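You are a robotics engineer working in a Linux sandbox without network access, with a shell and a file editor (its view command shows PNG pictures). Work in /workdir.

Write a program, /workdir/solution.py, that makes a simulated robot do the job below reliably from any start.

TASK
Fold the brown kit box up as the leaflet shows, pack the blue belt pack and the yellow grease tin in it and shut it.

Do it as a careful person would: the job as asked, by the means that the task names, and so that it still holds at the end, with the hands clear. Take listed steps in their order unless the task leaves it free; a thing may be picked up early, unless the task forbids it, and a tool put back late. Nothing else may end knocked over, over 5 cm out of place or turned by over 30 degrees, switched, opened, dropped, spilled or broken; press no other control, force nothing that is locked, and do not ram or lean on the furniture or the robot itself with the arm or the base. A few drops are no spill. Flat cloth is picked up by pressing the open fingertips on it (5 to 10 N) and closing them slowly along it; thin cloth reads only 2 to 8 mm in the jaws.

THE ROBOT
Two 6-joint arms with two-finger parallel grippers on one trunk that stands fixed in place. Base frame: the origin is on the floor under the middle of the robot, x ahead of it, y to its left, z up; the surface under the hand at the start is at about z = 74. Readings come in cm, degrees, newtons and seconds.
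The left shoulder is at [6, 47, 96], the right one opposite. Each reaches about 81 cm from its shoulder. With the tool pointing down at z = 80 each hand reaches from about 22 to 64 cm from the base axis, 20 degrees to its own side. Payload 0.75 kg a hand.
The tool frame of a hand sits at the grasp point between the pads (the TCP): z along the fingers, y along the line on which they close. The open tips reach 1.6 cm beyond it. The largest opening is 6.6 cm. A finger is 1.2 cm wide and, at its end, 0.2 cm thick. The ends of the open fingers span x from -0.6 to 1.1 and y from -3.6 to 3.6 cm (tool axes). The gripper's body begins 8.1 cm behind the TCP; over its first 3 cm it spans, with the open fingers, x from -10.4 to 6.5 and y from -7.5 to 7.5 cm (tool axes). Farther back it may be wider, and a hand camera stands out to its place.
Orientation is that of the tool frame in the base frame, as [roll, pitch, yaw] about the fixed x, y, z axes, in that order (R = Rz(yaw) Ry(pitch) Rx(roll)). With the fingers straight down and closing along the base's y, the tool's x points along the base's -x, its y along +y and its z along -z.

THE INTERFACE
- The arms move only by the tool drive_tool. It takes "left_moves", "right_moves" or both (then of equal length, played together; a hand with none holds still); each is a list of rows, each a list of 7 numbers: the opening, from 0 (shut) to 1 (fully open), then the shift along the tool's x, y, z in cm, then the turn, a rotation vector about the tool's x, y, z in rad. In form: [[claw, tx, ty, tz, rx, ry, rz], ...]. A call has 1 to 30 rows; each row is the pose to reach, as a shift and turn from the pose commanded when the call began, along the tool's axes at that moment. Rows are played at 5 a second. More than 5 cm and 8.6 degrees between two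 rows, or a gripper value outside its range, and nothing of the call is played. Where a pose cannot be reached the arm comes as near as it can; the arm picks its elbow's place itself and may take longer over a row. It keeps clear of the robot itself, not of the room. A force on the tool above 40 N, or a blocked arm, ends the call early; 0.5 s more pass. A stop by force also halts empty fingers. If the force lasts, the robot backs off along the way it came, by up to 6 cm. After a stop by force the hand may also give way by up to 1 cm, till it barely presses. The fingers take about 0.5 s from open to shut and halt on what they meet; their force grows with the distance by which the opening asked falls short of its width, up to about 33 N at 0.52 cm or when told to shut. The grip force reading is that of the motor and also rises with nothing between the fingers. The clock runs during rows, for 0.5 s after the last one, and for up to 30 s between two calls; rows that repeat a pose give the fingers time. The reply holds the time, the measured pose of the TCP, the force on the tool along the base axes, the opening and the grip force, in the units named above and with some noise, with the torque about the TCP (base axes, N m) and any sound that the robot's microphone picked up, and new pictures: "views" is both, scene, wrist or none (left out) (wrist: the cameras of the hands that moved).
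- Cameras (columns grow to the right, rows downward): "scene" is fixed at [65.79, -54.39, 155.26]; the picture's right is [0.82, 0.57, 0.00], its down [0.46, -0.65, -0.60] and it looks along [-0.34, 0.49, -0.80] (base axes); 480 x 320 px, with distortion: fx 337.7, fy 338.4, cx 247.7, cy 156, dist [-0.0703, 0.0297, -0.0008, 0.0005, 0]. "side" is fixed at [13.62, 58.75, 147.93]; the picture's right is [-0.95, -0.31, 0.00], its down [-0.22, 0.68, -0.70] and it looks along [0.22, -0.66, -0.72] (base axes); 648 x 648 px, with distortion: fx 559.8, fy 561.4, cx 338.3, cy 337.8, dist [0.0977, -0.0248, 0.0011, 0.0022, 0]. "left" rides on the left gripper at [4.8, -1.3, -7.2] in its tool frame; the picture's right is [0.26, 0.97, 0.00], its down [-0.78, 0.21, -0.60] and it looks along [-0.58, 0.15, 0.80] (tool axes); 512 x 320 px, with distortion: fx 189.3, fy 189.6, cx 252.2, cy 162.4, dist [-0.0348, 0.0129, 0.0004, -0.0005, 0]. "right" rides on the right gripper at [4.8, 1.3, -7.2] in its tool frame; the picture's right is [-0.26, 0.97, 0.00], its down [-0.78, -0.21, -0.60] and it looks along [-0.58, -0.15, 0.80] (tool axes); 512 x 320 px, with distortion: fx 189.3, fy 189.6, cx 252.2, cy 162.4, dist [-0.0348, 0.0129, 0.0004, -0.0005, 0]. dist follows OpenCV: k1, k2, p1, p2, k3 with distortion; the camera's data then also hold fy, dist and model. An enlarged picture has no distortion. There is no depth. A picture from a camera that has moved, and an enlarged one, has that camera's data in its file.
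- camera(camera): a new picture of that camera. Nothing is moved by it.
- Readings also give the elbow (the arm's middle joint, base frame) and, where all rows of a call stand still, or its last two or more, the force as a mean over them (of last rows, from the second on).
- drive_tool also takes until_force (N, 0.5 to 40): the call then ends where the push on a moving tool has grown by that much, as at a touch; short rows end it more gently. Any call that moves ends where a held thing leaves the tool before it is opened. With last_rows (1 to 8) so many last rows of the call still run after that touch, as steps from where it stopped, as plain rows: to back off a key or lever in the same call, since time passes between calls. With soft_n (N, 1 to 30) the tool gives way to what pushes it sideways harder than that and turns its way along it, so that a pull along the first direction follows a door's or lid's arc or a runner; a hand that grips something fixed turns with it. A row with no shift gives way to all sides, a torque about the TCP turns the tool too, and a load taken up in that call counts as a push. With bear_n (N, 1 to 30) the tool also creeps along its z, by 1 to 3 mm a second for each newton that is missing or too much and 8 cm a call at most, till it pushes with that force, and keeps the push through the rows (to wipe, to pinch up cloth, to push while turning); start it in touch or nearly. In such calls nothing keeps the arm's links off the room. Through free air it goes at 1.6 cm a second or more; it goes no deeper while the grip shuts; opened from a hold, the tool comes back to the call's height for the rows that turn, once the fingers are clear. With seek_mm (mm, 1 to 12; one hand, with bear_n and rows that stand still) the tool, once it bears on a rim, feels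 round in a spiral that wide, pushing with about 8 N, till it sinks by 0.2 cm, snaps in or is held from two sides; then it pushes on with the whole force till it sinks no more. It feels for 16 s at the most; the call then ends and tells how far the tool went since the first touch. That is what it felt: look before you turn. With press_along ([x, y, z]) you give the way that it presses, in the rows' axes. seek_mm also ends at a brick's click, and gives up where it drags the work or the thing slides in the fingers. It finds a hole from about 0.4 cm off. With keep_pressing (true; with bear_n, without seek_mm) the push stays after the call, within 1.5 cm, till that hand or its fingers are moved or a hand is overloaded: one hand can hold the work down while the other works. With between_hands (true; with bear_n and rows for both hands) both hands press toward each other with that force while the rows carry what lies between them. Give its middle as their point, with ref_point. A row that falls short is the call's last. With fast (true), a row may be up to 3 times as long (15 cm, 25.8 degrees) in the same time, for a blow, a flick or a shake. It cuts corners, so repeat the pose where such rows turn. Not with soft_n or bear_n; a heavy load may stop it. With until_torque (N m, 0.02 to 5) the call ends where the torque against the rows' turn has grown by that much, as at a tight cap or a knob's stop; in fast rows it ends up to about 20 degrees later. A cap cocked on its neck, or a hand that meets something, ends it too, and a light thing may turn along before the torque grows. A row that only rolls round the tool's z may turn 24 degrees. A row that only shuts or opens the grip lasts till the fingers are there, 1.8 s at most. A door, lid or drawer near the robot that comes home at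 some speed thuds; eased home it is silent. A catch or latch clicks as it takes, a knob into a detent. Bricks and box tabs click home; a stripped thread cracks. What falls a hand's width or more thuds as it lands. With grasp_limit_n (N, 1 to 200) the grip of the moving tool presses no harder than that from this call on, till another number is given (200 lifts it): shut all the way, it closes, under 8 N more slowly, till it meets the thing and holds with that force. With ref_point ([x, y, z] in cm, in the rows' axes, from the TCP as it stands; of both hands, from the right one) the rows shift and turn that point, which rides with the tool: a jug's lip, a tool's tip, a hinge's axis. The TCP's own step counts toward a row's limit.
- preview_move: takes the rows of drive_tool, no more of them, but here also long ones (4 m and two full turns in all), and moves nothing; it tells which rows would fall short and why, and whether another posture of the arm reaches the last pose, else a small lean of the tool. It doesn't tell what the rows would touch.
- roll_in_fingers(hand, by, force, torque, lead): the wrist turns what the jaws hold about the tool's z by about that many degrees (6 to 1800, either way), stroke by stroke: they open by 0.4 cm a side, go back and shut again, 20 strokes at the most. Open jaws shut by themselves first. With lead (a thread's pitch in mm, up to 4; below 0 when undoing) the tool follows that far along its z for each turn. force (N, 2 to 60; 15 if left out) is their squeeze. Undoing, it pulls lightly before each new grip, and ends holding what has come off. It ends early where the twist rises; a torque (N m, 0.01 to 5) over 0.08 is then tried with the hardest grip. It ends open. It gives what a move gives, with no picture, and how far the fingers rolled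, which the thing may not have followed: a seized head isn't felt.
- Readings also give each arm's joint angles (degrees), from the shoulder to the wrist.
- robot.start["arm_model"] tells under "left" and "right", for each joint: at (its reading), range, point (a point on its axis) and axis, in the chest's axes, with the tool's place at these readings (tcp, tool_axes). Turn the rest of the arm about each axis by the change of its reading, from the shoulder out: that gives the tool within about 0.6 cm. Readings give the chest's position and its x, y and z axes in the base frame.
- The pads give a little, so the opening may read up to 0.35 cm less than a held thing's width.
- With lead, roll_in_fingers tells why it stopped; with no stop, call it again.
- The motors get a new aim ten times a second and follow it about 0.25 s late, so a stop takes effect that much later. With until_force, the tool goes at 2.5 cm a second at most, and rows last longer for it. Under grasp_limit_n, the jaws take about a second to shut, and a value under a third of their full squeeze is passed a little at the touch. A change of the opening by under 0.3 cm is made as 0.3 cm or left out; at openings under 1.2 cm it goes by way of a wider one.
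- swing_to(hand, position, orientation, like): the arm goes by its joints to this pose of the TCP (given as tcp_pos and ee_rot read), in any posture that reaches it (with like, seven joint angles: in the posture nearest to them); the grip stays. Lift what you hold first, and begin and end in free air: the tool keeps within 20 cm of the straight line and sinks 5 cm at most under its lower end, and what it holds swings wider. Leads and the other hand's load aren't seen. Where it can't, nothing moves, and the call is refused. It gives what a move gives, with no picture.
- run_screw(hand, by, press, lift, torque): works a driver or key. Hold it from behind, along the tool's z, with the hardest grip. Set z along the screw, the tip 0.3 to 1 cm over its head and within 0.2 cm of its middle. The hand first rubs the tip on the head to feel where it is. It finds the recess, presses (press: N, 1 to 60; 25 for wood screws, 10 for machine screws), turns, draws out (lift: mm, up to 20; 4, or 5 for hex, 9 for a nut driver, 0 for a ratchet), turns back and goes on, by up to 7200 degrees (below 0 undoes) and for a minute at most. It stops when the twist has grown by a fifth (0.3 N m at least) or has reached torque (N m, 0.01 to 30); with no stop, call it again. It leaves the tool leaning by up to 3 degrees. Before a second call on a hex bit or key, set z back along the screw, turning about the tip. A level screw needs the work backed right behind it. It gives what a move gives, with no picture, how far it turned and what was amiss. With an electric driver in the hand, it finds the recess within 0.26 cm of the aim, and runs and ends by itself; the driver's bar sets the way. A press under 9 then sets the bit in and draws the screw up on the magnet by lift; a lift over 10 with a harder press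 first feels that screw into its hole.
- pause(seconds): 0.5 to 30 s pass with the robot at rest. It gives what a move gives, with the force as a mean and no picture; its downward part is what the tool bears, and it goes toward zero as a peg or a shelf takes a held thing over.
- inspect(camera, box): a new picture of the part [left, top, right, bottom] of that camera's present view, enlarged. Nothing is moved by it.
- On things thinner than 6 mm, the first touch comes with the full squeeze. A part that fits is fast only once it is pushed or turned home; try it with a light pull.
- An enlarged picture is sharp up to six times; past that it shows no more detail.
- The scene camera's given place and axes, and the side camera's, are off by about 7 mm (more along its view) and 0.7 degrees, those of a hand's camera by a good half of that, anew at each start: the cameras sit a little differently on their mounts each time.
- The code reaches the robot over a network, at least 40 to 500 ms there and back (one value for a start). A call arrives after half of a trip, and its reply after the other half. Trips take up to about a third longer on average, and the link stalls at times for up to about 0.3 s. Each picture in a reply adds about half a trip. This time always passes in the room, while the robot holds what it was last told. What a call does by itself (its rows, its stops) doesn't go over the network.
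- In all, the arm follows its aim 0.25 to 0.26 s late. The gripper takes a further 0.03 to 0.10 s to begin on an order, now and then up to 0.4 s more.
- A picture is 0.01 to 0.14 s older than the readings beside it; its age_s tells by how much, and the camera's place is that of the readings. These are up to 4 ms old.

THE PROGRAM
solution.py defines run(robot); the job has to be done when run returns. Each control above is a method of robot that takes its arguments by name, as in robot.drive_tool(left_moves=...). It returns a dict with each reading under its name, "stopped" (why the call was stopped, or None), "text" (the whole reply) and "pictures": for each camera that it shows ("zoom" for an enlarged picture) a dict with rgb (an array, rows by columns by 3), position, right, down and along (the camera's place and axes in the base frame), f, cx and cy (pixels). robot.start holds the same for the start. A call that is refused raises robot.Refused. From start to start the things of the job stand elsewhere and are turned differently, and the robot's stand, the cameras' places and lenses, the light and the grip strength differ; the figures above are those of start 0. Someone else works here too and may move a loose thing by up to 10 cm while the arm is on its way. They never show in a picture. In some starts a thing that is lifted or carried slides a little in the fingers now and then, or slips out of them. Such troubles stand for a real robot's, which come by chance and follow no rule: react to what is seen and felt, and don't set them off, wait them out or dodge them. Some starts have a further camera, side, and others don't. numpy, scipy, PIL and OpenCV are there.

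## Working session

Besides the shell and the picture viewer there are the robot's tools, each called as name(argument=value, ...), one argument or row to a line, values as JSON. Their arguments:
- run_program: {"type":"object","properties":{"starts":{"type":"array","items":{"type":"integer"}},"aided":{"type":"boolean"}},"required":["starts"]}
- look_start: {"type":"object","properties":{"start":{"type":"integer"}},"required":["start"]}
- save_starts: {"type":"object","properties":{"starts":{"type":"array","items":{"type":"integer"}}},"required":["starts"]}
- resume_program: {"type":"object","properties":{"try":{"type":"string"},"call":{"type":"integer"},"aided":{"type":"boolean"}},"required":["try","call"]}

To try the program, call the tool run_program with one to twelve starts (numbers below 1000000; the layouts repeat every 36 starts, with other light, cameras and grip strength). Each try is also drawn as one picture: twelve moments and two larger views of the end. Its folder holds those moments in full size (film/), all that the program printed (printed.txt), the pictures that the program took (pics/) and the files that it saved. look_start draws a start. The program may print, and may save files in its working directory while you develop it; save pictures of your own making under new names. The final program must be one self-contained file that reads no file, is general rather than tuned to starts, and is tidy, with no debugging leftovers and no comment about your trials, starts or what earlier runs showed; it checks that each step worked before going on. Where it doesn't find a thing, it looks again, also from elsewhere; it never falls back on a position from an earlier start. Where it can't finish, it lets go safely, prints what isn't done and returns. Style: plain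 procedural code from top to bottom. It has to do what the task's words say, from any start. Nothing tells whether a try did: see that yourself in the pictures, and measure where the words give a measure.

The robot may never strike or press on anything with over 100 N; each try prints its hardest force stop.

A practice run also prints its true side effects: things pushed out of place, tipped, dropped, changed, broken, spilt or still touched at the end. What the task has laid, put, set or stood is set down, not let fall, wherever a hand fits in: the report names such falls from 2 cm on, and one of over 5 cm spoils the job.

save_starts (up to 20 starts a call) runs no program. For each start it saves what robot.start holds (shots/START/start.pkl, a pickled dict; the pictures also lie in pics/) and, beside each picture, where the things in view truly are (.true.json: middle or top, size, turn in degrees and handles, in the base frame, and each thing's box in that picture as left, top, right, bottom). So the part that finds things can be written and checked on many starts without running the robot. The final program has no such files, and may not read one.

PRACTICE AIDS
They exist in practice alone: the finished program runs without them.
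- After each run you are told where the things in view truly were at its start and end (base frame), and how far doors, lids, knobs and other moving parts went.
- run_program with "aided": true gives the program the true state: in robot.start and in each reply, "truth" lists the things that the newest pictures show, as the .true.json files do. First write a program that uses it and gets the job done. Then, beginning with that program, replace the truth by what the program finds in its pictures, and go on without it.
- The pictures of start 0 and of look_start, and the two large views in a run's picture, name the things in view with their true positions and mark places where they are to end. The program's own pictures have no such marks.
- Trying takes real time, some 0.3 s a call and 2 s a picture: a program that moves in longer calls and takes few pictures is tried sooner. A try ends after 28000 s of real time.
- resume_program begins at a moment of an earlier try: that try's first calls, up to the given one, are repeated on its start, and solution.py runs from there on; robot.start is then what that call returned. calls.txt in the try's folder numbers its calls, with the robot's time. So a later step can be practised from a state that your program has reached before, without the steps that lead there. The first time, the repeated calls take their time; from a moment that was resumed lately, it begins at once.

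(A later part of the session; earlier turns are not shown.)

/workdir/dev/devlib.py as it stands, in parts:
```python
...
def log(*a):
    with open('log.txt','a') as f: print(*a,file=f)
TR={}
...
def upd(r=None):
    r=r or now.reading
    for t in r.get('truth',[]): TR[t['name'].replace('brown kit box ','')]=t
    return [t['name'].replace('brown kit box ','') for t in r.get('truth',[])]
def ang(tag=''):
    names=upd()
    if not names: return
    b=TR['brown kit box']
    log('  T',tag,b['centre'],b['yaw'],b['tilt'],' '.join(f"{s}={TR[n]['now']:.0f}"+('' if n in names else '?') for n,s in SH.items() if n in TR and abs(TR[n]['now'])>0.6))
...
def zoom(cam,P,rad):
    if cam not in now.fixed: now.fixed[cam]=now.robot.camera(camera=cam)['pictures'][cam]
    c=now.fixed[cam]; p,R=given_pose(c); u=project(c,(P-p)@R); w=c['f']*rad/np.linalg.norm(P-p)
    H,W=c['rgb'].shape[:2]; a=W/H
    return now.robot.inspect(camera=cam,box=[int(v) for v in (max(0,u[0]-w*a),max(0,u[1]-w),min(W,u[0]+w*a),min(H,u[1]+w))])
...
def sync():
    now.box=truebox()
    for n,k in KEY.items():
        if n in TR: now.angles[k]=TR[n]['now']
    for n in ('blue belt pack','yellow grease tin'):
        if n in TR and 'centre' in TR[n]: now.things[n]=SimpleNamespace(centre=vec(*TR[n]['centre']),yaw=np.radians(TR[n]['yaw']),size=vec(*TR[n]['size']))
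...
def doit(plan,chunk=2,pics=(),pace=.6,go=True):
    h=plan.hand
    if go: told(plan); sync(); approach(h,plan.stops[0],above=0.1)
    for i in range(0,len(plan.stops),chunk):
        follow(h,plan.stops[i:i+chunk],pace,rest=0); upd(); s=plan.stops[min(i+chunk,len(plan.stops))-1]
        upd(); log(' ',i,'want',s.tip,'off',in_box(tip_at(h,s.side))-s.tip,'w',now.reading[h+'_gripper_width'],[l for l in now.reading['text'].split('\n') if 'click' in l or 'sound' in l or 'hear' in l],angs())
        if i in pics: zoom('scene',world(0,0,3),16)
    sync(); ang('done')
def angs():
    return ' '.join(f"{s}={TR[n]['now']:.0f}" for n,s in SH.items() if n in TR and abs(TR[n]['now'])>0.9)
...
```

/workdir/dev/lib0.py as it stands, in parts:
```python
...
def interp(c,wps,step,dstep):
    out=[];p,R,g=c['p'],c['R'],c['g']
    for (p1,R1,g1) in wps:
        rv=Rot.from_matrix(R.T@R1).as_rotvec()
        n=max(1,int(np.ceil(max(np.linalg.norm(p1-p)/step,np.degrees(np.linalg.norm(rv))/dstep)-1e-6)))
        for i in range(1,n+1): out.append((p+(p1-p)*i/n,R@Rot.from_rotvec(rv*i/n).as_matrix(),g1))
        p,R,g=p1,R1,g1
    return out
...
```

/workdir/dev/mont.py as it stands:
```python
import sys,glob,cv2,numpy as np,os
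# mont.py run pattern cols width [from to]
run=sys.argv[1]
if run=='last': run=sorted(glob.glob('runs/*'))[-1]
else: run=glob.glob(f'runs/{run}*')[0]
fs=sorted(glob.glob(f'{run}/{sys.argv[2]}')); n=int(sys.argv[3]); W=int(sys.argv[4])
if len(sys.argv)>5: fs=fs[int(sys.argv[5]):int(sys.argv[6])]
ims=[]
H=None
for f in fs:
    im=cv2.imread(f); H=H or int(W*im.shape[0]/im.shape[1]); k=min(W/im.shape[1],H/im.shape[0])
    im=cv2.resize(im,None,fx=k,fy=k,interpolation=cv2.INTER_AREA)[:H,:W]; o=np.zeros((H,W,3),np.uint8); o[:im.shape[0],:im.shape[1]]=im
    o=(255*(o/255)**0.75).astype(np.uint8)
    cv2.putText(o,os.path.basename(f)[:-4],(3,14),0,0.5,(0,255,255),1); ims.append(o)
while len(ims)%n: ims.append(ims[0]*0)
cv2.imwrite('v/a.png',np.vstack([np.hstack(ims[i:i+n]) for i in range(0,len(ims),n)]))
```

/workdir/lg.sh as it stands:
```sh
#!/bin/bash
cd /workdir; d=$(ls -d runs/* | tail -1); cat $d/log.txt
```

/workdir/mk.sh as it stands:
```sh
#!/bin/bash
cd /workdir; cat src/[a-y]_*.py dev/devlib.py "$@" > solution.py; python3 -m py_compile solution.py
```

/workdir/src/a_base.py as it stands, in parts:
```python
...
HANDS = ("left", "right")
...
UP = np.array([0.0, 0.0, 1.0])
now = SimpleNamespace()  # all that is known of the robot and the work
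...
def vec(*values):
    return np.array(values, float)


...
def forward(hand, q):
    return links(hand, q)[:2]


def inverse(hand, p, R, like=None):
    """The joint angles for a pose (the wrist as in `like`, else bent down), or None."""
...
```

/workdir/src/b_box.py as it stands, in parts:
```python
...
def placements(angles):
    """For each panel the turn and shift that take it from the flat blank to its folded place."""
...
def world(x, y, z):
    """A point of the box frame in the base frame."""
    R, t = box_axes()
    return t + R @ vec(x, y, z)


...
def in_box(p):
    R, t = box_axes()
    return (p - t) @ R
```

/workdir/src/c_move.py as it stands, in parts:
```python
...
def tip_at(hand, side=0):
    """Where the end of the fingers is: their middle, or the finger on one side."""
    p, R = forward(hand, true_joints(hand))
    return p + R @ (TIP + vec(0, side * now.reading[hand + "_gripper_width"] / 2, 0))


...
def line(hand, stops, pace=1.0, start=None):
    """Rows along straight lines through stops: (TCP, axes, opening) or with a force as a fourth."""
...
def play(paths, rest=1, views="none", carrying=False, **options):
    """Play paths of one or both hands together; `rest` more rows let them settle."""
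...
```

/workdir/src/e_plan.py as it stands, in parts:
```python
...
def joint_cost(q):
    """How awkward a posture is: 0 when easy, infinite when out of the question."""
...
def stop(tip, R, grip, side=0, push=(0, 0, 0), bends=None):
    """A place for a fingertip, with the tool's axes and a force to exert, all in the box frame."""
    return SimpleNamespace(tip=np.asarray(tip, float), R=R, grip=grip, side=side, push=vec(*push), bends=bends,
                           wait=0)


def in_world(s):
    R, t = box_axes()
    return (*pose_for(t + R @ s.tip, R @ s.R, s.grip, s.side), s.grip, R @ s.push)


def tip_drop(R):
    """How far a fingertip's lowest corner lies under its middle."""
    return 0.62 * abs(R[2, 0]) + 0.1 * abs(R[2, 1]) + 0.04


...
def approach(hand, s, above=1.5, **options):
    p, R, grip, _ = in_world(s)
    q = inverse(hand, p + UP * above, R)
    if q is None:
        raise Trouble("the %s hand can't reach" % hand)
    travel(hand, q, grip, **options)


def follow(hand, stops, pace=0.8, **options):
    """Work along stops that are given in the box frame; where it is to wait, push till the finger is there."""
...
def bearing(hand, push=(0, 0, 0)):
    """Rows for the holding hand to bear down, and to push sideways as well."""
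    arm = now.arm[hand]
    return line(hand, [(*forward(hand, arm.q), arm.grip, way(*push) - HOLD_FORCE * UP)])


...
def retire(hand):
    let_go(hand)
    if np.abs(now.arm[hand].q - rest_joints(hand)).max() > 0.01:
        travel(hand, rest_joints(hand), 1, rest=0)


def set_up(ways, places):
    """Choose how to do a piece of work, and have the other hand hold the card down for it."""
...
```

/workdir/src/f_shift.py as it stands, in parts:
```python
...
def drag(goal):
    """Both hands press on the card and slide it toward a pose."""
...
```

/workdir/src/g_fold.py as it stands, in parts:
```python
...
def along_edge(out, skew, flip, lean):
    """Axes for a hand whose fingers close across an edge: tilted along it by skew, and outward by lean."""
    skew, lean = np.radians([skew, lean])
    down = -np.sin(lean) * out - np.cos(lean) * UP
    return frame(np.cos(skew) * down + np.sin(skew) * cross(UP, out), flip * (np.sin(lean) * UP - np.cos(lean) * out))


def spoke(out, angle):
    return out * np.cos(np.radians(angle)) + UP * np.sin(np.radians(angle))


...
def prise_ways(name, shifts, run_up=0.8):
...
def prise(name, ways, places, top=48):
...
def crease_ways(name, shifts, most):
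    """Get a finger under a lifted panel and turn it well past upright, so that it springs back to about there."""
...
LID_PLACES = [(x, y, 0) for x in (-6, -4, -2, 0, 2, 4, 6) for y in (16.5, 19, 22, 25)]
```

View /workdir/v/a.png

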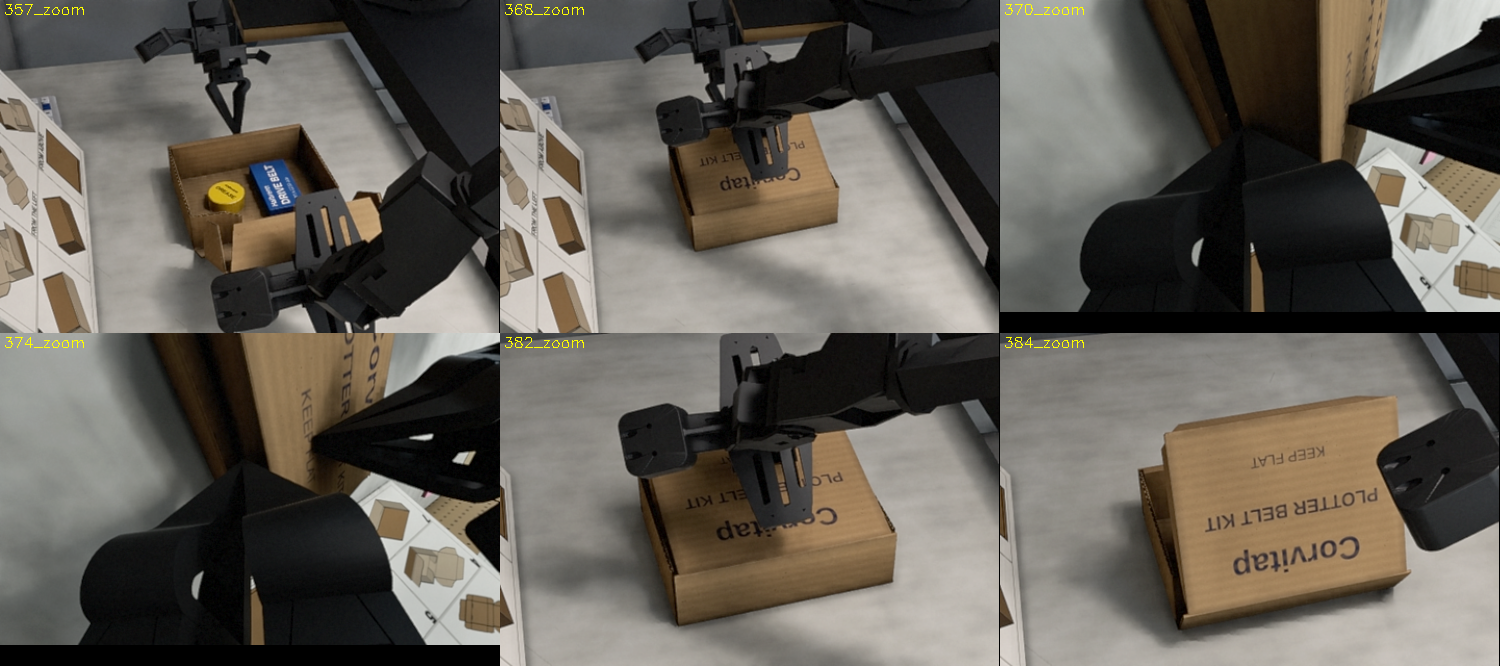

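```bash
cd /workdir && python3 dev/mont.py 004 'pics/*zoom.png' 3 600
```

```text
(no output)
```

View /workdir/v/a.png

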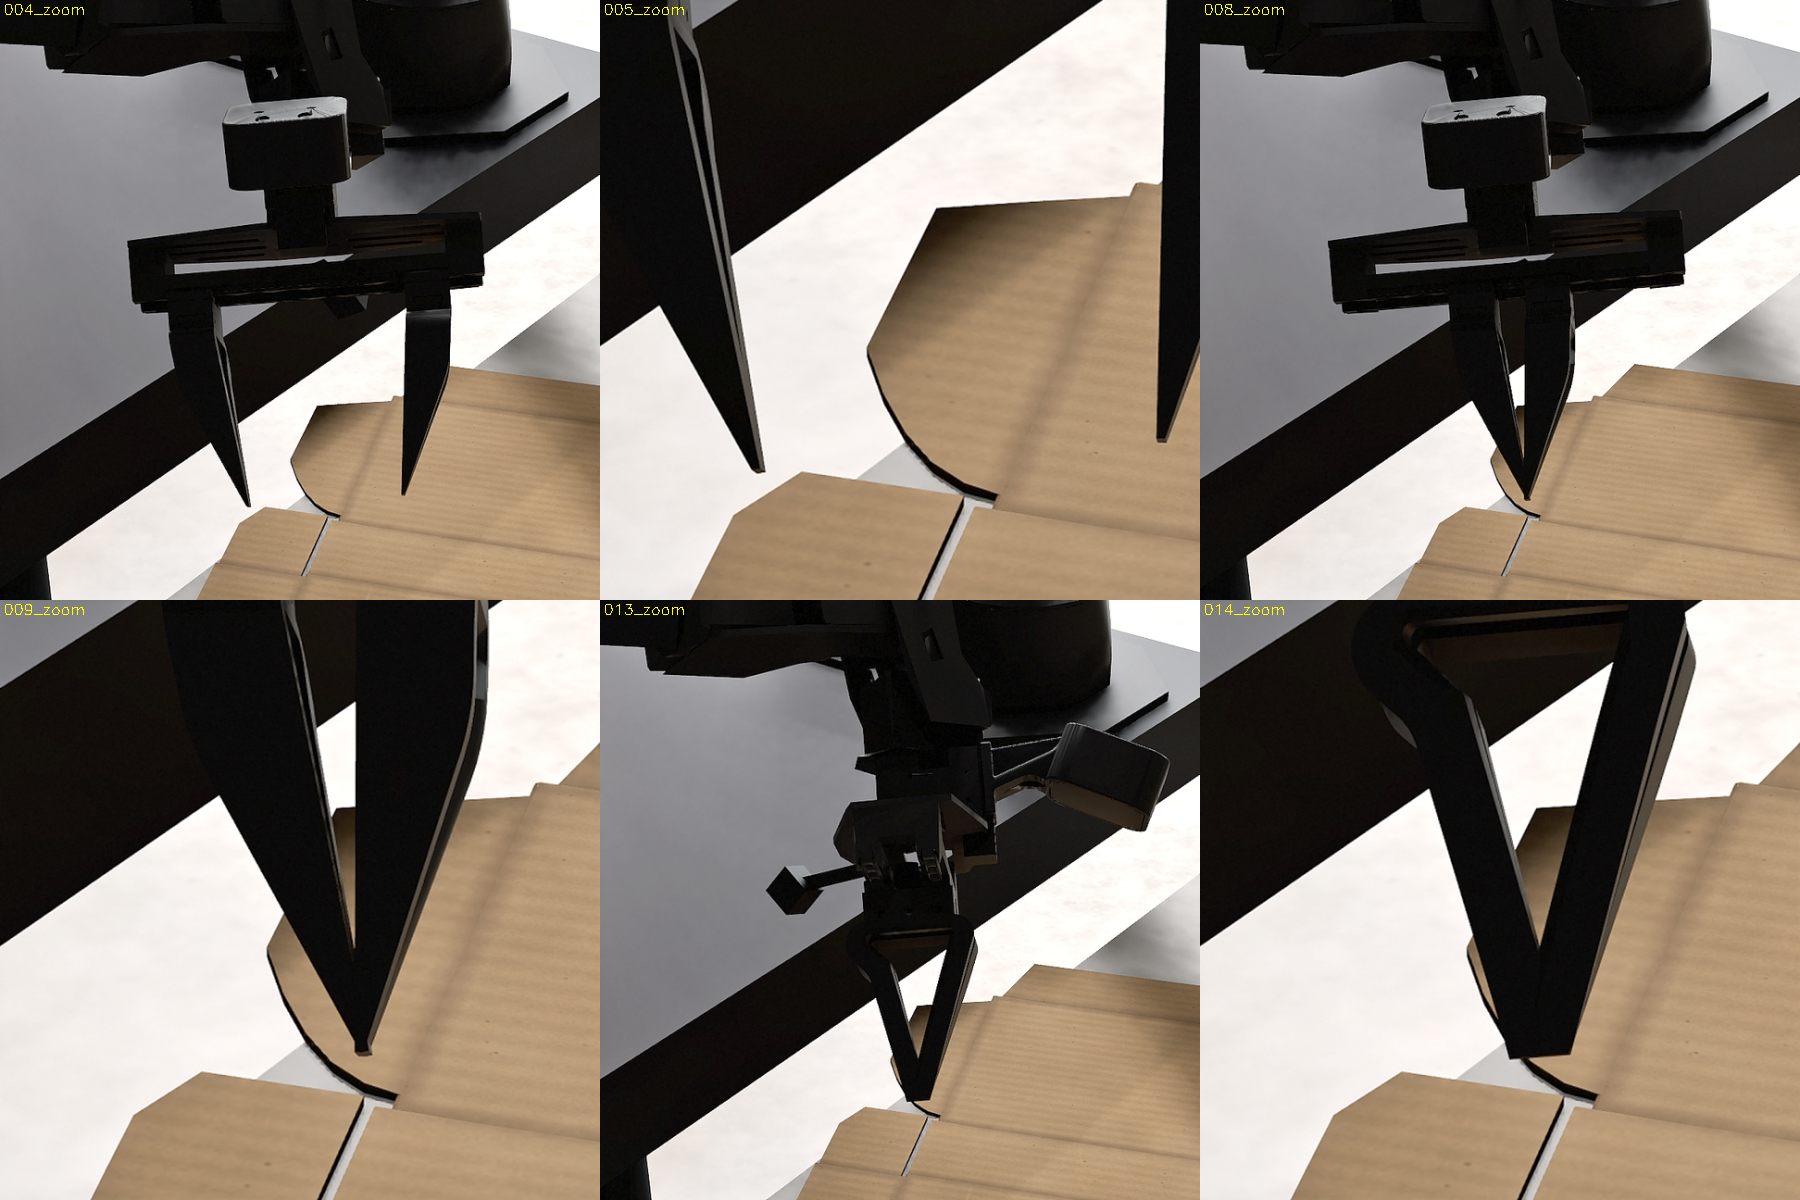

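```bash
cd /workdir && python3 dev/mont.py 003 'pics/*zoom.png' 3 560
```

```text
(no output)
```

View /workdir/v/a.png

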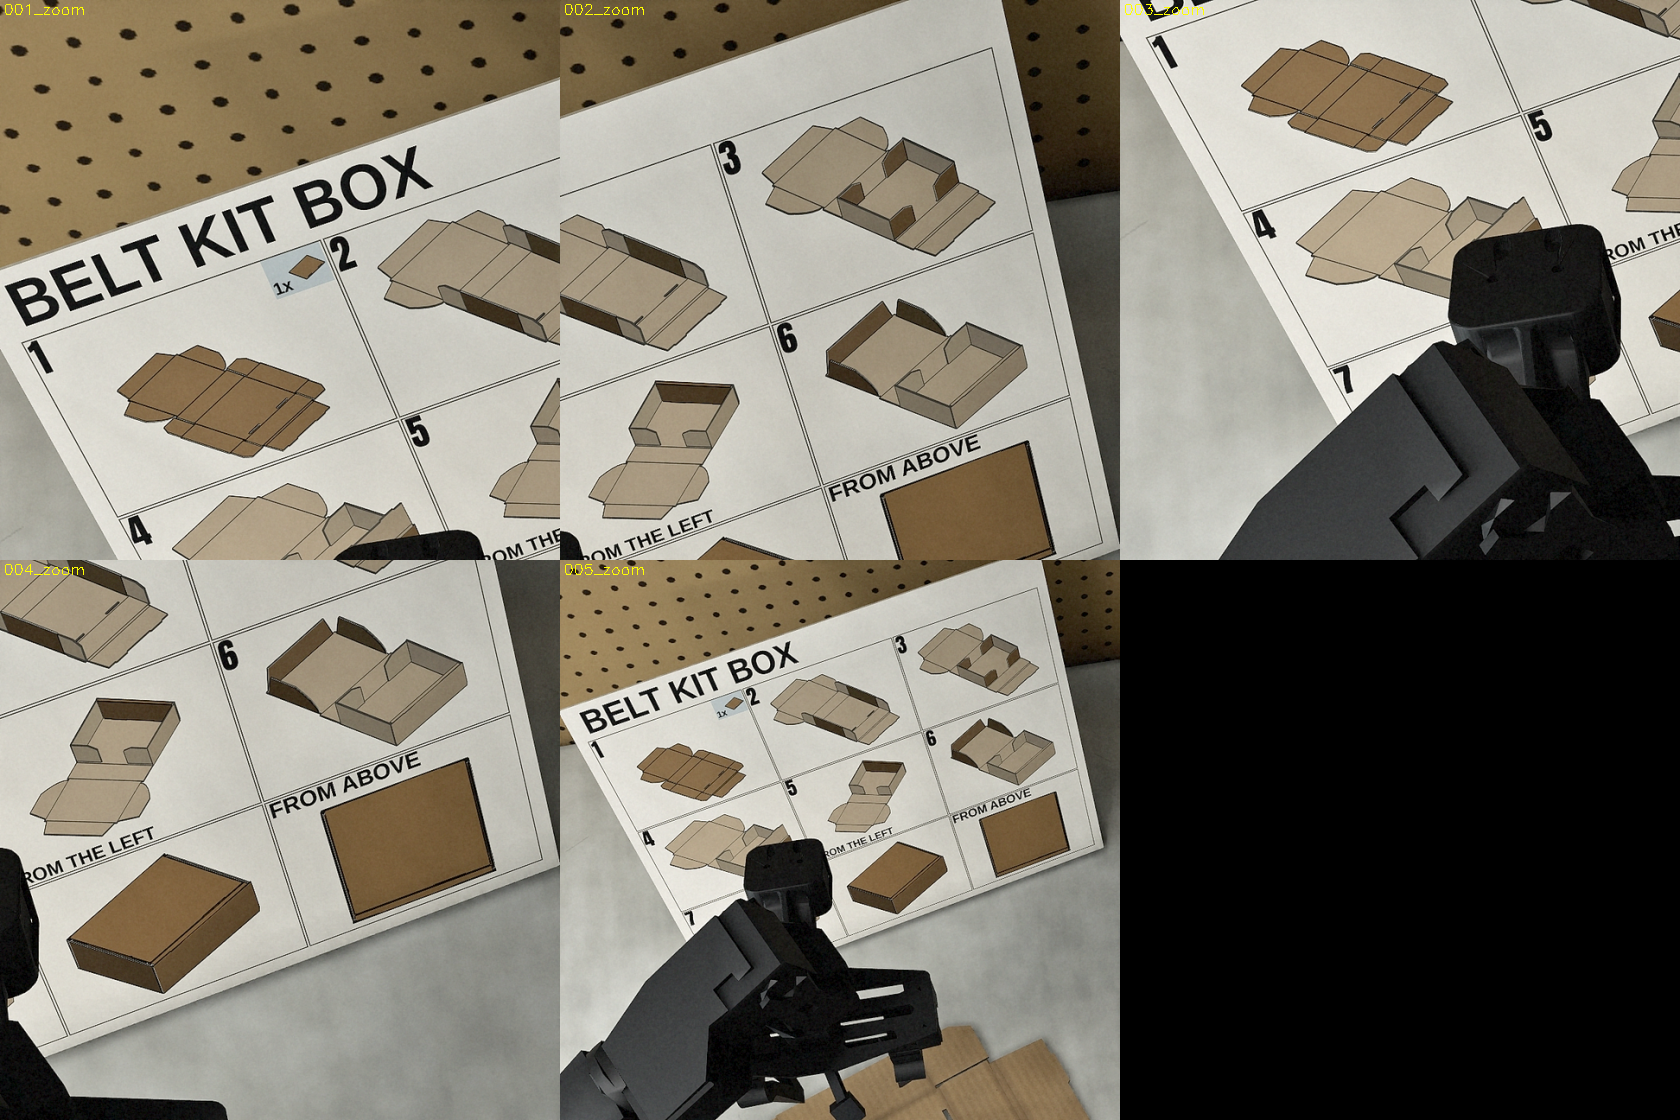

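```bash
cd /workdir && cat > dev/lidlib.py <<'EOF'
def heard(): return [l for l in now.reading['text'].split('\n') if 'hear' in l]
def lid_point(b,l,rho,out=0.15):
    A,t=placements({**now.angles,'back':b,'lid':l})['lid']
    return A@vec(0,12.96+rho,0.15-out)+t
def lidangs(): return angs().split('IW')[-1]
def hold_front():
    out=vec(0,-1,0)
    R=along_edge(out,0,1,30)
    if inverse('right',*in_world(stop((0,-7.4,5.7),R,0))[:2])[5]**2>3: R=along_edge(out,0,-1,30)
    s=stop((0,-7.4,5.6+tip_drop(R)),R,0)
    approach('right',s); follow('right',[s],.5); play({'right':bearing('right',(0,6,0))}); now.arm['right'].hold=s
    return R
def lift1(lean=20):
    out=vec(0,1,0); hand='left'
    side=min((1,-1),key=lambda k: joint_cost(inverse(hand,*in_world(stop((0,28,0),along_edge(out,12,-k,14),1,k))[:2])))
    R=along_edge(out,0,-side,lean); root=vec(0,7.65,tip_drop(R)); W=19.75
    st=[stop(root+out*(W+1.8)+.3*UP,R,1,side),stop(root+out*(W+.8),R,1,side,-2.5*UP),stop(root+out*W,R,1,side,-5*out-2*UP)]
    approach(hand,st[0],1.2); follow(hand,st,.5); root=in_box(tip_at(hand,side))-W*out
    for angles in ([0],[1,2,3,5],[8,12,16],[20,25,30],[36,42,48],[54,60,66,70]):
        follow(hand,[stop(root+W*spoke(out,a),R,1,side,-np.interp(a,(8,30,60),(8,4,1.5))*spoke(out,a)+(min(a/2,1.3)-(a==0))*spoke(out,a+90)) for a in angles],.8,rest=0)
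        upd(); d=in_box(tip_at(hand,side))-root; log('lift',angles[-1],d,round(np.linalg.norm(d)-W,2),lidangs(),TR['brown kit box']['centre'],TR['brown kit box']['tilt'])
    follow(hand,[stop(root+W*spoke(out,a),R,1,side,-2*spoke(out,a)) for a in (66,60,54,48,42,36,30,25,20)],.8,rest=0); upd(); log(lidangs())
    p=root+(W+1)*spoke(out,17)
    follow(hand,[stop(p,R,1,side),stop(p+(0,1,7),R,1,side)],.8); upd(); log(lidangs()); sync()
    return side
def lift2(side,RH,last=62):
    out=vec(0,1,0); hand='left'
    lean=48; R=along_edge(out,0,-side,lean); face=along_edge(out,0,-side,lean-21)[:,2]
    def at(b,l,d,f=1.0):
        th=b+l
        if th<90-lean+21: p=lid_point(b,l,14.4,.15)+d*face+(0,.3,0)
        else: p=lid_point(b,l,14.4-d,.4)
        return stop(p,R,0,0,f*spoke(out,b+l+90))
    s0=at(14,0,4.2,f=0)
    follow(hand,[stop((0,32,13),R,0),stop((0,31,2),R,0),s0],1.2); upd(); log(s0.tip,lidangs())
    st=[at(22,2,4.2),at(30,5,4.1),at(42,7,4),at(54,8,3.9),at(66,9,3.8),at(78,10,3.7),at(90,11,3.6),at(90,24,3.6),at(90,36,3.6),at(90,48,3.6),at(90,56,3.6),at(90,last,3.6)]
    for i,s in enumerate(st):
        follow(hand,[s],1,rest=0); upd(); log(i,in_box(tip_at(hand))-s.tip,angs(),TR['brown kit box']['centre'],TR['brown kit box']['tilt'],heard())
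    log('MARK',now.reading['time'])
    return at,R
def tuck(at,R,RH):
    hand='left'
    follow('right',[stop((0,-7.6,5.9),RH,0),stop((0,-9,7.0),RH,0),stop((0,-9,8.8),RH,0),stop((0,-5.6,8.8),RH,0,0,(0,3,0))],.5); upd(); log('guide',angs(),TR['brown kit box']['centre'])
    now.robot.inspect(camera='right',box=[0,0,512,320])
    for l,y,z in ((66,-6.0,7.9),(70,-6.2,7.2),(74,-6.4,6.6),(78,-6.5,6.3)):
        play({hand:line(hand,[in_world(at(90,l,3.6,2))],.5),'right':line('right',[in_world(stop((0,y,z),RH,0,0,(0,3,0)))],.5)}); upd(); log(l,angs(),TR['brown kit box']['centre'],heard())
    now.robot.inspect(camera='right',box=[0,0,512,320])
    follow('right',[stop((0,-9,7),RH,0)]); now.arm['right'].hold=None; retire('right')
    for f in (2,4,8,14):
        follow(hand,[at(90,90,3.6,f=f)]); upd(); log(f,angs(),in_box(tip_at(hand)),heard())
    follow(hand,[stop(lid_point(90,90,11,3),R,0)],.3); upd(); log(f,angs(),heard())
    retire(hand); zoom('scene',world(0,0,5),14); ang('end')
    now.reading=now.robot.pause(seconds=10); ang('end')
EOF
cat > dev/e27.py <<'EOF'
INIT={'left side':89,'right side':89,'left front ear':90,'right front ear':90,'left back ear':84,'right back ear':85,'wall top':90,'inner wall':90,'front wall':90}
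def exp():
    drag(vec(41,-8,0.05)); sync(); log(now.box)
    for s in (1,-1):
        n=('wing',s); sh=[-s*d for d in (0,2,4)]
        prise(n,prise_ways(n,sh),LID_PLACES,top=60)
        doit(set_up(crease_ways(n,sh,142),LID_PLACES),chunk=20)
    log('MARK',now.reading['time'])
    P=[p for p in LID_PLACES if p[1]>18]
    prise('flap',prise_ways('flap',(0,-3,3)),P,top=60)
    doit(set_up(crease_ways('flap',(0,-3,3,-5,5),138),P),chunk=20)
    for k in HANDS: retire(k)
    log('MARK',now.reading['time'])
    RH=hold_front(); side=lift1(); at,R=lift2(side,RH); tuck(at,R,RH)
EOF
./mk.sh dev/lidlib.py dev/e27.py
```

```text
(no output)
```

resume_program(
  try="035_start25",
  call=187,
  aided=true,
)

```text
start 25: the program ran to its end; ended at 670 s after 119 calls; force stops 2, the hardest at 40 N; side effects: none; picture: runs/042_start25/film.png
truly, at the start (base frame, cm): brown kit box middle [39.1, 0.1, 74.1], turned 5.0 degrees; blue belt pack middle [40.2, -23.3, 75.0], turned -13.0 degrees; brown kit box inside top [39.1, 0.2, 74.3], turned 5.0 degrees; yellow grease tin middle [42.7, -32.7, 75.0], turned 32.0 degrees; brown kit box back wall middle [38.2, 10.3, 74.1], turned to -0.0 degrees (shut 90.0, open 0.0); brown kit box left side middle [27.4, -1.0, 74.1], turned to 0.0 degrees (shut 90.0, open 0.0); brown kit box left back ear middle [26.4, 9.2, 74.1], turned to 0.0 degrees (shut 90.0, open 0.0); brown kit box front wall middle [40.1, -10.2, 74.1], turned to -0.0 degrees (shut 90.0, open 0.0); brown kit box lid middle [37.3, 20.1, 74.1], turned to 0.0 degrees (shut 90.0, open 0.0); brown kit box right side middle [50.9, 1.2, 74.1], turned to 0.0 degrees (shut 90.0, open 0.0); brown kit box right back ear middle [49.9, 11.4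, 74.1], turned to 0.0 degrees (shut 90.0, open 0.0); brown kit box left front ear middle [28.3, -11.2, 74.1], turned to -0.0 degrees (shut 90.0, open 0.0); brown kit box left lid wing middle [26.5, 19.4, 74.1], turned to 0.0 degrees (shut 90.0, open 0.0); brown kit box wall top middle [40.4, -13.2, 74.1], turned to -0.0 degrees (shut 90.0, open 0.0); brown kit box inner wall middle [40.6, -16.1, 74.1], turned to -0.0 degrees (shut 90.0, open 0.0); brown kit box right lid wing middle [47.9, 21.4, 74.1], turned to 0.0 degrees (shut 90.0, open 0.0)
truly, at the end (base frame, cm): brown kit box middle [44.3, -21.6, 74.1], turned 2.0 degrees; blue belt pack middle [40.7, -32.0, 75.0], turned 2.0 degrees; yellow grease tin middle [42.8, -36.6, 75.0], turned 36.0 degrees; brown kit box wall top middle [44.5, -29.0, 79.5], turned to 87.6 degrees (shut 90.0, open 0.0); brown kit box left side middle [35.1, -21.9, 76.8], turned to 89.2 degrees (shut 90.0, open 0.0); brown kit box front wall middle [44.6, -29.3, 76.8], turned to 89.5 degrees (shut 90.0, open 0.0); brown kit box inner wall middle [44.5, -28.6, 76.9], turned to 91.6 degrees (shut 90.0, open 0.0); brown kit box right front ear middle [50.8, -28.7, 76.8], turned to 89.6 degrees (shut 90.0, open 0.0); brown kit box left back ear middle [37.8, -14.3, 76.8], turned to 86.2 degrees (shut 90.0, open 0.0); brown kit box left lid wing middle [33.1, -7.8, 84.9], turned to 3.7 degrees (shut 90.0, open 0.0); brown kit box lid flap middle [43.8, -6.5, 92.3], turned to 80.8 degrees (shut 90.0, open 0.0); brown kit box lid middle [43.8, -7.4, 84.6], turned to 20.3 degrees (shut 90.0, open 0.0); brown kit box right side middle [53.5, -21.3, 76.8], turned to 89.0 degrees (shut 90.0, open 0.0); brown kit box back wall middle [44.0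, -12.1, 76.1], turned to 46.3 degrees (shut 90.0, open 0.0); brown kit box right back ear middle [50.3, -13.9, 76.8], turned to 86.0 degrees (shut 90.0, open 0.0); brown kit box right lid wing middle [53.0, -8.8, 85.6], turned to 76.0 degrees (shut 90.0, open 0.0)
truly, parts that move: brown kit box back wall turns from 90 (shut) to 0 (open) degrees: -0 at the start, -1 to 91 on the way, 46.3 at the end; brown kit box left side turns from 90 (shut) to 0 (open) degrees: 0 at the start, 0 to 89.3 on the way, 89.2 at the end; brown kit box left back ear turns from 90 (shut) to 0 (open) degrees: 0 at the start, 0 to 100.3 on the way, 86.2 at the end; brown kit box front wall turns from 90 (shut) to 0 (open) degrees: -0 at the start, -0 to 89.5 on the way, 89.5 at the end; brown kit box lid turns from 90 (shut) to 0 (open) degrees: 0 at the start, -0.4 to 40.1 on the way, 20.3 at the end; brown kit box right side turns from 90 (shut) to 0 (open) degrees: 0 at the start, 0 to 89.3 on the way, 89 at the end; brown kit box right back ear turns from 90 (shut) to 0 (open) degrees: 0 at the start, 0 to 102.6 on the way, 86 at the end; brown kit box left front ear turns from 90 (shut) to 0 (open) degrees: -0 at the start, -0 to -0 on the way, -0 at the end
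```

```bash
cd /workdir && ./lg.sh | grep -v "prise \|plan" | sed 's/LS=8. RS=8. LF=.. RF=.. LB=.. RB=.. FW=.. WT=.. IW=..//' | cut -c1-200; python3 dev/mont.py last 'pics/*zoom.png' 3 500
```

```text
[40.5   1.1   0.06]
drag 1.5571076160517299 [ 5.   21.    0.43] [-5.    0.    0.51]
[41.1  -7.    0.04]
  T prised [41.3, -6.7, 74.2] 4.0 0 LS=89 RS=89 LF=90? RF=90? LB=84 RB=84 FW=90? WT=90 IW=89 RW=22
    wait 0.24 5.4  RW=134
    wait 0.06 5.6  RW=134
    wait 0.06 5.8  RW=136
    wait -0.03 5.7  RW=136
  0 want [ 6.78 22.    6.74] off [ 0.06  0.04 -0.06] w 6.56 []  RW=78
  T done [41.8, -6.3, 74.2] 6.0 0 LS=89 RS=89 LF=90? RF=90 LB=84 RB=84 FW=90? WT=90 IW=89 RW=78
  T prised [42.1, -6.3, 74.2] 7.0 0 LS=89 RS=89 LF=90? RF=90 LB=84 RB=84 FW=90? WT=90 IW=89 LW=4 RW=78
    wait -0.93 2.7  LW=4 RW=78
    wait -0.77 0.7  LW=4 RW=78
    wait -0.54 0.9  LW=4 RW=78
    wait -0.37 2.0  LW=4 RW=78
  0 want [-6.78 20.    6.74] off [ 0.24 -0.07 -0.13] w 6.59 []  LW=4 RW=78
  T done [42.1, -6.3, 74.2] 6.0 0 LS=89 RS=89 LF=90? RF=90 LB=84 RB=84 FW=90? WT=90 IW=90 LW=4 RW=78
MARK 526.9
  T prised [42.1, -6.5, 74.2] 6.0 0 LS=89 RS=89 LF=90? RF=90 LB=84 RB=84 FW=90? WT=90 IW=90 LW=4 RW=78 FL=25
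    wait -0.03 4.5  LW=4 RW=78 FL=139
    wait -0.06 4.3  LW=4 RW=78 FL=139
    wait -0.08 4.1  LW=4 RW=78 FL=140
    wait -0.09 3.8  LW=4 RW=78 FL=140
  0 want [ 5.   25.37  6.29] off [ 0.13 -0.    0.06] w 6.59 []  LW=4 RW=78 FL=80
  T done [42.0, -6.5, 74.2] 6.0 0 LS=89 RS=89 LF=90? RF=90 LB=84 RB=84 FW=90? WT=90 IW=90 LW=4 RW=78 FL=80
MARK 573.3
lift 0 [ 0.02 19.67  0.  ] -0.08 =90 LW=4 RW=78 FL=80 [42.0, -6.4, 74.1] 0
lift 5 [ 0.13 19.56  1.8 ] -0.11 =90 BW=2 LID=4 LW=4 RW=78 FL=80 [42.1, -6.5, 74.1] 0
lift 16 [ 0.17 18.81  5.58] -0.12 =90 BW=9 LID=10 LW=4 RW=78 FL=80 [42.1, -6.5, 74.1] 0
lift 30 [ 0.11 16.99  9.85] -0.11 =90 BW=20 LID=13 LW=4 RW=78 FL=80 [42.1, -6.5, 74.2] 0
lift 48 [ 0.05 13.16 14.58] -0.11 =90 BW=38 LID=13 LW=4 RW=78 FL=80 [42.1, -6.5, 74.2] 0
lift 70 [ 0.06  6.76 18.47] -0.08 =90 BW=60 LID=13 LW=4 RW=78 FL=80 [42.0, -6.5, 74.1] 0
=90 BW=20 LW=4 RW=78 FL=80
=90 BW=20 LW=4 RW=78 FL=80
[ 0.   25.2   1.03] =90 BW=20 LW=4 RW=78 FL=80
0 [0.14 0.01 0.13]  BW=24 LW=4 RW=78 FL=80 [42.0, -6.4, 74.1] 0 []
1 [-0.01  0.01  0.26]  BW=32 LID=2 LW=4 RW=78 FL=80 [42.0, -6.4, 74.1] 0 []
2 [0.11 0.04 0.18]  BW=44 LID=5 LW=4 RW=78 FL=80 [42.0, -6.4, 74.1] 0 []
3 [ 0.22 -0.05  0.2 ]  BW=55 LID=8 LW=4 RW=78 FL=80 [42.0, -6.4, 74.1] 0 []
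4 [ 0.2   0.11 -0.16]  BW=66 LID=8 LW=4 RW=78 FL=80 [42.0, -6.4, 74.2] 0 []
5 [ 0.09  0.06 -0.07]  BW=79 LID=8 LW=4 RW=78 FL=80 [42.0, -6.4, 74.2] 0 []
6 [ 0.15  0.13 -0.01]  BW=90 LID=10 LW=4 RW=78 FL=80 [42.0, -6.4, 74.1] 0 []
7 [ 0.2   0.14 -0.05]  BW=90 LID=23 LW=4 RW=78 FL=80 [42.0, -6.4, 74.1] 0 []
8 [ 0.31  0.13 -0.02]  BW=90 LID=35 LW=4 RW=78 FL=80 [42.0, -6.4, 74.1] 0 []
9 [ 0.35 -0.04  1.39]  BW=90 LID=40 LW=4 RW=78 FL=80 [42.0, -6.4, 74.7] 4 []
10 [ 0.45 -0.53  3.18]  BW=91 LID=40 LW=4 RW=77 FL=80 [42.1, -6.5, 75.5] 10 []
11 [ 0.53 -1.04  4.55]  BW=91 LID=40 LW=4 RW=77 FL=80 [42.2, -6.6, 76.0] 15 []
MARK 625.8
guide LS=89 RS=89 LF=90 RF=90 LB=100 RB=100 FW=90 WT=90 IW=90 BW=91 LID=40 LW=4 RW=77 FL=126 [42.4, -6.8, 76.1]
66 LS=89 RS=89 LF=90 RF=90 LB=100 RB=101 FW=89 WT=90 IW=90 BW=91 LID=40 LW=4 RW=77 FL=128 [42.5, -6.9, 76.2] []
70 LS=89 RS=89 LF=90 RF=90 LB=100 RB=103 FW=89 WT=89 IW=90 BW=91 LID=40 LW=4 RW=76 FL=129 [42.5, -7.0, 76.4] []
STOPPED stopped in row 3 (left hand): the force on the tool passed its limit at 40 N (the readings are from after the stop); the commanded pose is now the measured one time: 635.9
left_tcp_pos: [44.23, -8.69, 91.7]
left_ee_rot: [-123.8, 2.8, -172.9]
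left_force: [-2.7, 4.3, -0.5]
left_ft_torque: [-0.01, -0.06, 0.06]
left_gripper_width: 0.0
left_grip_force: 0.5
left_joint angles: [47.8, 43.7, 0.0, 67.3, 59.4, 32.0, 11.5]
left_elbow: [22.81, 28.51, 113.62]
right_tcp_
74 LS=89 RS=89 LF=90 RF=90 LB=100 RB=90 FW=90 WT=88 IW=91 BW=90 LID=40 LW=4 RW=76 FL=122 [42.6, -7.2, 76.3] []
STOPPED stopped in row 17 (left hand): the force on the tool passed its limit at 40 N (the readings are from after the stop); the commanded pose is now the measured one time: 641.3
left_tcp_pos: [44.57, -8.74, 91.69]
left_ee_rot: [-123.5, 3.2, -172.8]
left_force: [2.0, -1.0, 1.2]
left_ft_torque: [0.04, 0.07, -0.07]
left_gripper_width: 0.0
left_grip_force: 0.1
left_joint angles: [47.6, 44.1, 0.0, 66.8, 59.8, 31.8, 10.7]
left_elbow: [23.03, 28.4, 113.4]
right_tcp_pos
78  BW=91 LID=40 LW=4 RW=76 FL=117 [42.9, -7.3, 76.1] []
2  BW=59 LID=22 LW=4 RW=76 FL=81 [ 0.07 -2.93  5.6 ] []
4  BW=58 LID=22 LW=4 RW=76 FL=81 [ 0.03 -2.85  5.28] []
8  BW=58 LID=22 LW=4 RW=76 FL=81 [-0.15 -2.78  4.63] []
14  BW=56 LID=22 LW=4 RW=76 FL=81 [-0.4  -2.3   3.28] []
14  BW=59 LID=22 LW=4 RW=76 FL=81 []
  T end [44.3, -21.6, 74.1] 2.0 0 LS=89 RS=89 LF=90? RF=90 LB=86 RB=86 FW=90 WT=88 IW=92 BW=46 LID=20 LW=4 RW=76? FL=81
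  T end [44.3, -21.6, 74.1] 2.0 0 LS=89? RS=89 LF=90? RF=90 LB=86 RB=86 FW=90? WT=88 IW=92 BW=46 LID=20 LW=4 RW=76 FL=81
```

View /workdir/v/a.png

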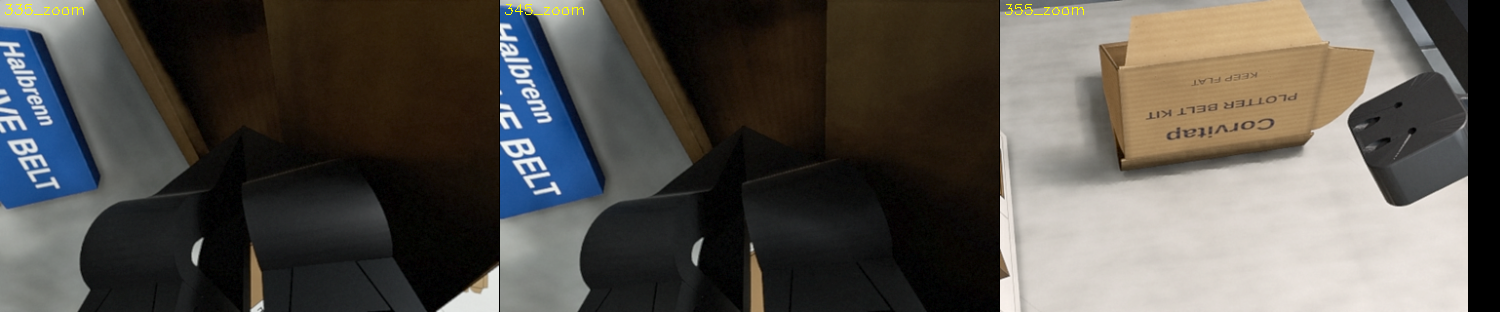

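```bash
cd /workdir && grep -n "MARK" runs/036_start25/log.txt; grep -B12 -A3 "LW=4 RW=78$" runs/042_start25/log.txt | head -24 | cut -c1-220; t=$(grep MARK runs/036_start25/log.txt | head -1 | cut -d' ' -f2); grep " $t s" runs/036_start25/calls.txt
cat > dev/e27.py <<'EOF'
INIT={'left side':89,'right side':89,'left front ear':90,'right front ear':90,'left back ear':84,'right back ear':85,'wall top':90,'inner wall':90,'front wall':90,'left lid wing':89,'right lid wing':93}
def exp():
    for h in HANDS:
        p,R=forward(h,now.arm[h].q); play({h:line(h,[(p+UP*2,R,now.arm[h].grip)])})
    P=[p for p in LID_PLACES if p[1]>18]
    prise('flap',prise_ways('flap',(0,-3,3)),P,top=60)
    doit(set_up(crease_ways('flap',(0,-3,3,-5,5),130),P),chunk=20)
    for k in HANDS: retire(k)
    log('MARK',now.reading['time'])
    RH=hold_front(); side=lift1(); at,R=lift2(side,RH); tuck(at,R,RH)
EOF
./mk.sh dev/lidlib.py dev/e27.py
```

```text
34:MARK 539.4
48:MARK 589.4
  T prised [41.3, -6.7, 74.2] 4.0 0 LS=89 RS=89 LF=90? RF=90? LB=84 RB=84 FW=90? WT=90 IW=89 RW=22
plan left cost 1.17 gap 4.0 first [14.15 22.    0.77] z [-0.14 -0.59 -0.8 ] x [ 0.1  -0.81  0.58] hold [-6.   19.    0.67] [ 0.25  0.47 -0.85]
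    wait 0.24 5.4 LS=89 RS=89 LF=90 RF=90 LB=84 RB=84 FW=90 WT=90 IW=89 RW=134
    wait 0.06 5.6 LS=89 RS=89 LF=90 RF=90 LB=84 RB=84 FW=90 WT=90 IW=89 RW=134
    wait 0.06 5.8 LS=89 RS=89 LF=90 RF=90 LB=84 RB=84 FW=90 WT=90 IW=89 RW=136
    wait -0.03 5.7 LS=89 RS=89 LF=90 RF=90 LB=84 RB=84 FW=90 WT=90 IW=89 RW=136
  0 want [ 6.78 22.    6.74] off [ 0.06  0.04 -0.06] w 6.56 [] LS=89 RS=89 LF=90 RF=90 LB=84 RB=84 FW=90 WT=90 IW=89 RW=78
  T done [41.8, -6.3, 74.2] 6.0 0 LS=89 RS=89 LF=90? RF=90 LB=84 RB=84 FW=90? WT=90 IW=89 RW=78
plan right cost 1.28 gap 3.9 first [-14.05  22.     0.71] z [ 0.1   0.59 -0.8 ] x [ 0.07 -0.81 -0.58] hold [ 6.   22.    0.38] [ 0.   -0.34 -0.94]
   prise 0 [-4.52  0.08  0.03] -0.03 LS=89 RS=89 LF=90 RF=90 LB=84 RB=84 FW=90 WT=90 IW=89 RW=78
   prise 16 [-4.48  0.14  0.78] -0.0 LS=89 RS=89 LF=90 RF=90 LB=84 RB=84 FW=90 WT=90 IW=89 LW=10 RW=78
   prise 36 [-4.26  0.03  1.53] -0.02 LS=89 RS=89 LF=90 RF=90 LB=84 RB=84 FW=90 WT=90 IW=89 LW=20 RW=78
   prise 60 [ 0.99 -1.76  3.47] -0.94 LS=89 RS=89 LF=90 RF=90 LB=84 RB=84 FW=90 WT=90 IW=89 LW=4 RW=78
  T prised [42.1, -6.3, 74.2] 7.0 0 LS=89 RS=89 LF=90? RF=90 LB=84 RB=84 FW=90? WT=90 IW=89 LW=4 RW=78
plan right cost 1.56 gap 2.7 first [-14.15  20.     0.77] z [ 0.14  0.59 -0.8 ] x [ 0.1  -0.81 -0.58] hold [ 6.   22.    0.38] [ 0.   -0.34 -0.94]
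    wait -0.93 2.7 LS=89 RS=89 LF=90 RF=90 LB=84 RB=84 FW=90 WT=90 IW=90 LW=4 RW=78
    wait -0.77 0.7 LS=89 RS=89 LF=90 RF=90 LB=84 RB=84 FW=90 WT=90 IW=90 LW=4 RW=78
    wait -0.54 0.9 LS=89 RS=89 LF=90 RF=90 LB=84 RB=84 FW=90 WT=90 IW=90 LW=4 RW=78
    wait -0.37 2.0 LS=89 RS=89 LF=90 RF=90 LB=84 RB=84 FW=90 WT=90 IW=90 LW=4 RW=78
  0 want [-6.78 20.    6.74] off [ 0.24 -0.07 -0.13] w 6.59 [] LS=89 RS=89 LF=90 RF=90 LB=84 RB=84 FW=90 WT=90 IW=90 LW=4 RW=78
  T done [42.1, -6.3, 74.2] 6.0 0 LS=89 RS=89 LF=90? RF=90 LB=84 RB=84 FW=90? WT=90 IW=90 LW=4 RW=78
MARK 526.9
plan left cost 1.72 gap 3.8 first [ 0.   32.5   0.49] z [-0.21 -0.24 -0.95] x [-0.98  0.05  0.2 ] hold [ 0.   19.    0.62] [ 0.58  0.39 -0.72]
   prise 0 [0.01 4.43 0.  ] -0.02 LS=89 RS=89 LF=90 RF=90 LB=84 RB=84 FW=90 WT=90 IW=90 LW=4 RW=78
243 539.4 s drive_tool
```

resume_program(
  try="036_start25",
  call=243,
  aided=true,
)

```text
start 25: the program ran to its end; ended at 679 s after 69 calls; force stops 0; side effects: none; picture: runs/043_start25/film.png
truly, at the start (base frame, cm): brown kit box middle [39.1, 0.1, 74.1], turned 5.0 degrees; blue belt pack middle [40.2, -23.3, 75.0], turned -13.0 degrees; brown kit box inside top [39.1, 0.2, 74.3], turned 5.0 degrees; yellow grease tin middle [42.7, -32.7, 75.0], turned 32.0 degrees; brown kit box back wall middle [38.2, 10.3, 74.1], turned to -0.0 degrees (shut 90.0, open 0.0); brown kit box left side middle [27.4, -1.0, 74.1], turned to 0.0 degrees (shut 90.0, open 0.0); brown kit box left back ear middle [26.4, 9.2, 74.1], turned to 0.0 degrees (shut 90.0, open 0.0); brown kit box front wall middle [40.1, -10.2, 74.1], turned to -0.0 degrees (shut 90.0, open 0.0); brown kit box lid middle [37.3, 20.1, 74.1], turned to 0.0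 degrees (shut 90.0, open 0.0); brown kit box right side middle [50.9, 1.2, 74.1], turned to 0.0 degrees (shut 90.0, open 0.0); brown kit box right back ear middle [49.9, 11.4, 74.1], turned to 0.0 degrees (shut 90.0, open 0.0); brown kit box left front ear middle [28.3, -11.2, 74.1], turned to -0.0 degrees (shut 90.0, open 0.0); brown kit box left lid wing middle [26.5, 19.4, 74.1], turned to 0.0 degrees (shut 90.0, open 0.0); brown kit box wall top middle [40.4, -13.2, 74.1], turned to -0.0 degrees (shut 90.0, open 0.0); brown kit box inner wall middle [40.6, -16.1, 74.1], turned to -0.0 degrees (shut 90.0, open 0.0); brown kit box right lid wing middle [47.9, 21.4, 74.1], turned to 0.0 degrees (shut 90.0, open 0.0)
truly, at the end (base frame, cm): brown kit box middle [42.2, -5.8, 74.1], turned 6.0 degrees; blue belt pack middle [40.2, -23.3, 75.0], turned -13.0 degrees; brown kit box inside top [42.2, -5.6, 74.3], turned 6.0 degrees; yellow grease tin middle [42.7, -32.7, 75.0], turned 32.0 degrees; brown kit box wall top middle [43.0, -13.1, 79.5], turned to 89.6 degrees (shut 90.0, open 0.0); brown kit box front wall middle [43.0, -13.5, 76.8], turned to 89.5 degrees (shut 90.0, open 0.0); brown kit box inner wall middle [43.0, -12.8, 76.8], turned to 89.6 degrees (shut 90.0, open 0.0); brown kit box lid flap middle [42.9, -12.4, 76.6], turned to 87.5 degrees (shut 90.0, open 0.0); brown kit box left side middle [33.1, -6.8, 76.8], turned to 89.5 degrees (shut 90.0, open 0.0); brown kit box left lid wing middle [33.5, -6.5, 77.1], turned to 89.1 degrees (shut 90.0, open 0.0); brown kit box right front ear middle [49.2, -12.5, 76.8], turned to 89.6 degrees (shut 90.0, open 0.0); brown kit box lid middle [42.2, -5.3, 79.1], turned to 92.7 degrees (shut 90.0, open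 0.0); brown kit box left back ear middle [35.3, 0.8, 76.8], turned to 89.6 degrees (shut 90.0, open 0.0); brown kit box back wall middle [41.4, 1.8, 76.8], turned to 90.0 degrees (shut 90.0, open 0.0); brown kit box right lid wing middle [50.7, -4.7, 77.1], turned to 93.3 degrees (shut 90.0, open 0.0); brown kit box right back ear middle [47.7, 2.1, 76.8], turned to 89.6 degrees (shut 90.0, open 0.0)
truly, parts that move: brown kit box back wall turns from 90 (shut) to 0 (open) degrees: -0 at the start, -0.6 to 90.5 on the way, 90 at the end; brown kit box left side turns from 90 (shut) to 0 (open) degrees: 0 at the start, 0 to 89.5 on the way, 89.5 at the end; brown kit box left back ear turns from 90 (shut) to 0 (open) degrees: 0 at the start, 0 to 90.1 on the way, 89.6 at the end; brown kit box front wall turns from 90 (shut) to 0 (open) degrees: -0 at the start, -0 to 89.5 on the way, 89.5 at the end; brown kit box lid turns from 90 (shut) to 0 (open) degrees: 0 at the start, -0.4 to 92.7 on the way, 92.7 at the end; brown kit box right side turns from 90 (shut) to 0 (open) degrees: 0 at the start, 0 to 89.5 on the way, 89.5 at the end; brown kit box right back ear turns from 90 (shut) to 0 (open) degrees: 0 at the start, 0 to 90.1 on the way, 89.6 at the end; brown kit box left front ear turns from 90 (shut) to 0 (open) degrees: -0 at the start, -0 to -0 on the way, -0 at the end
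```

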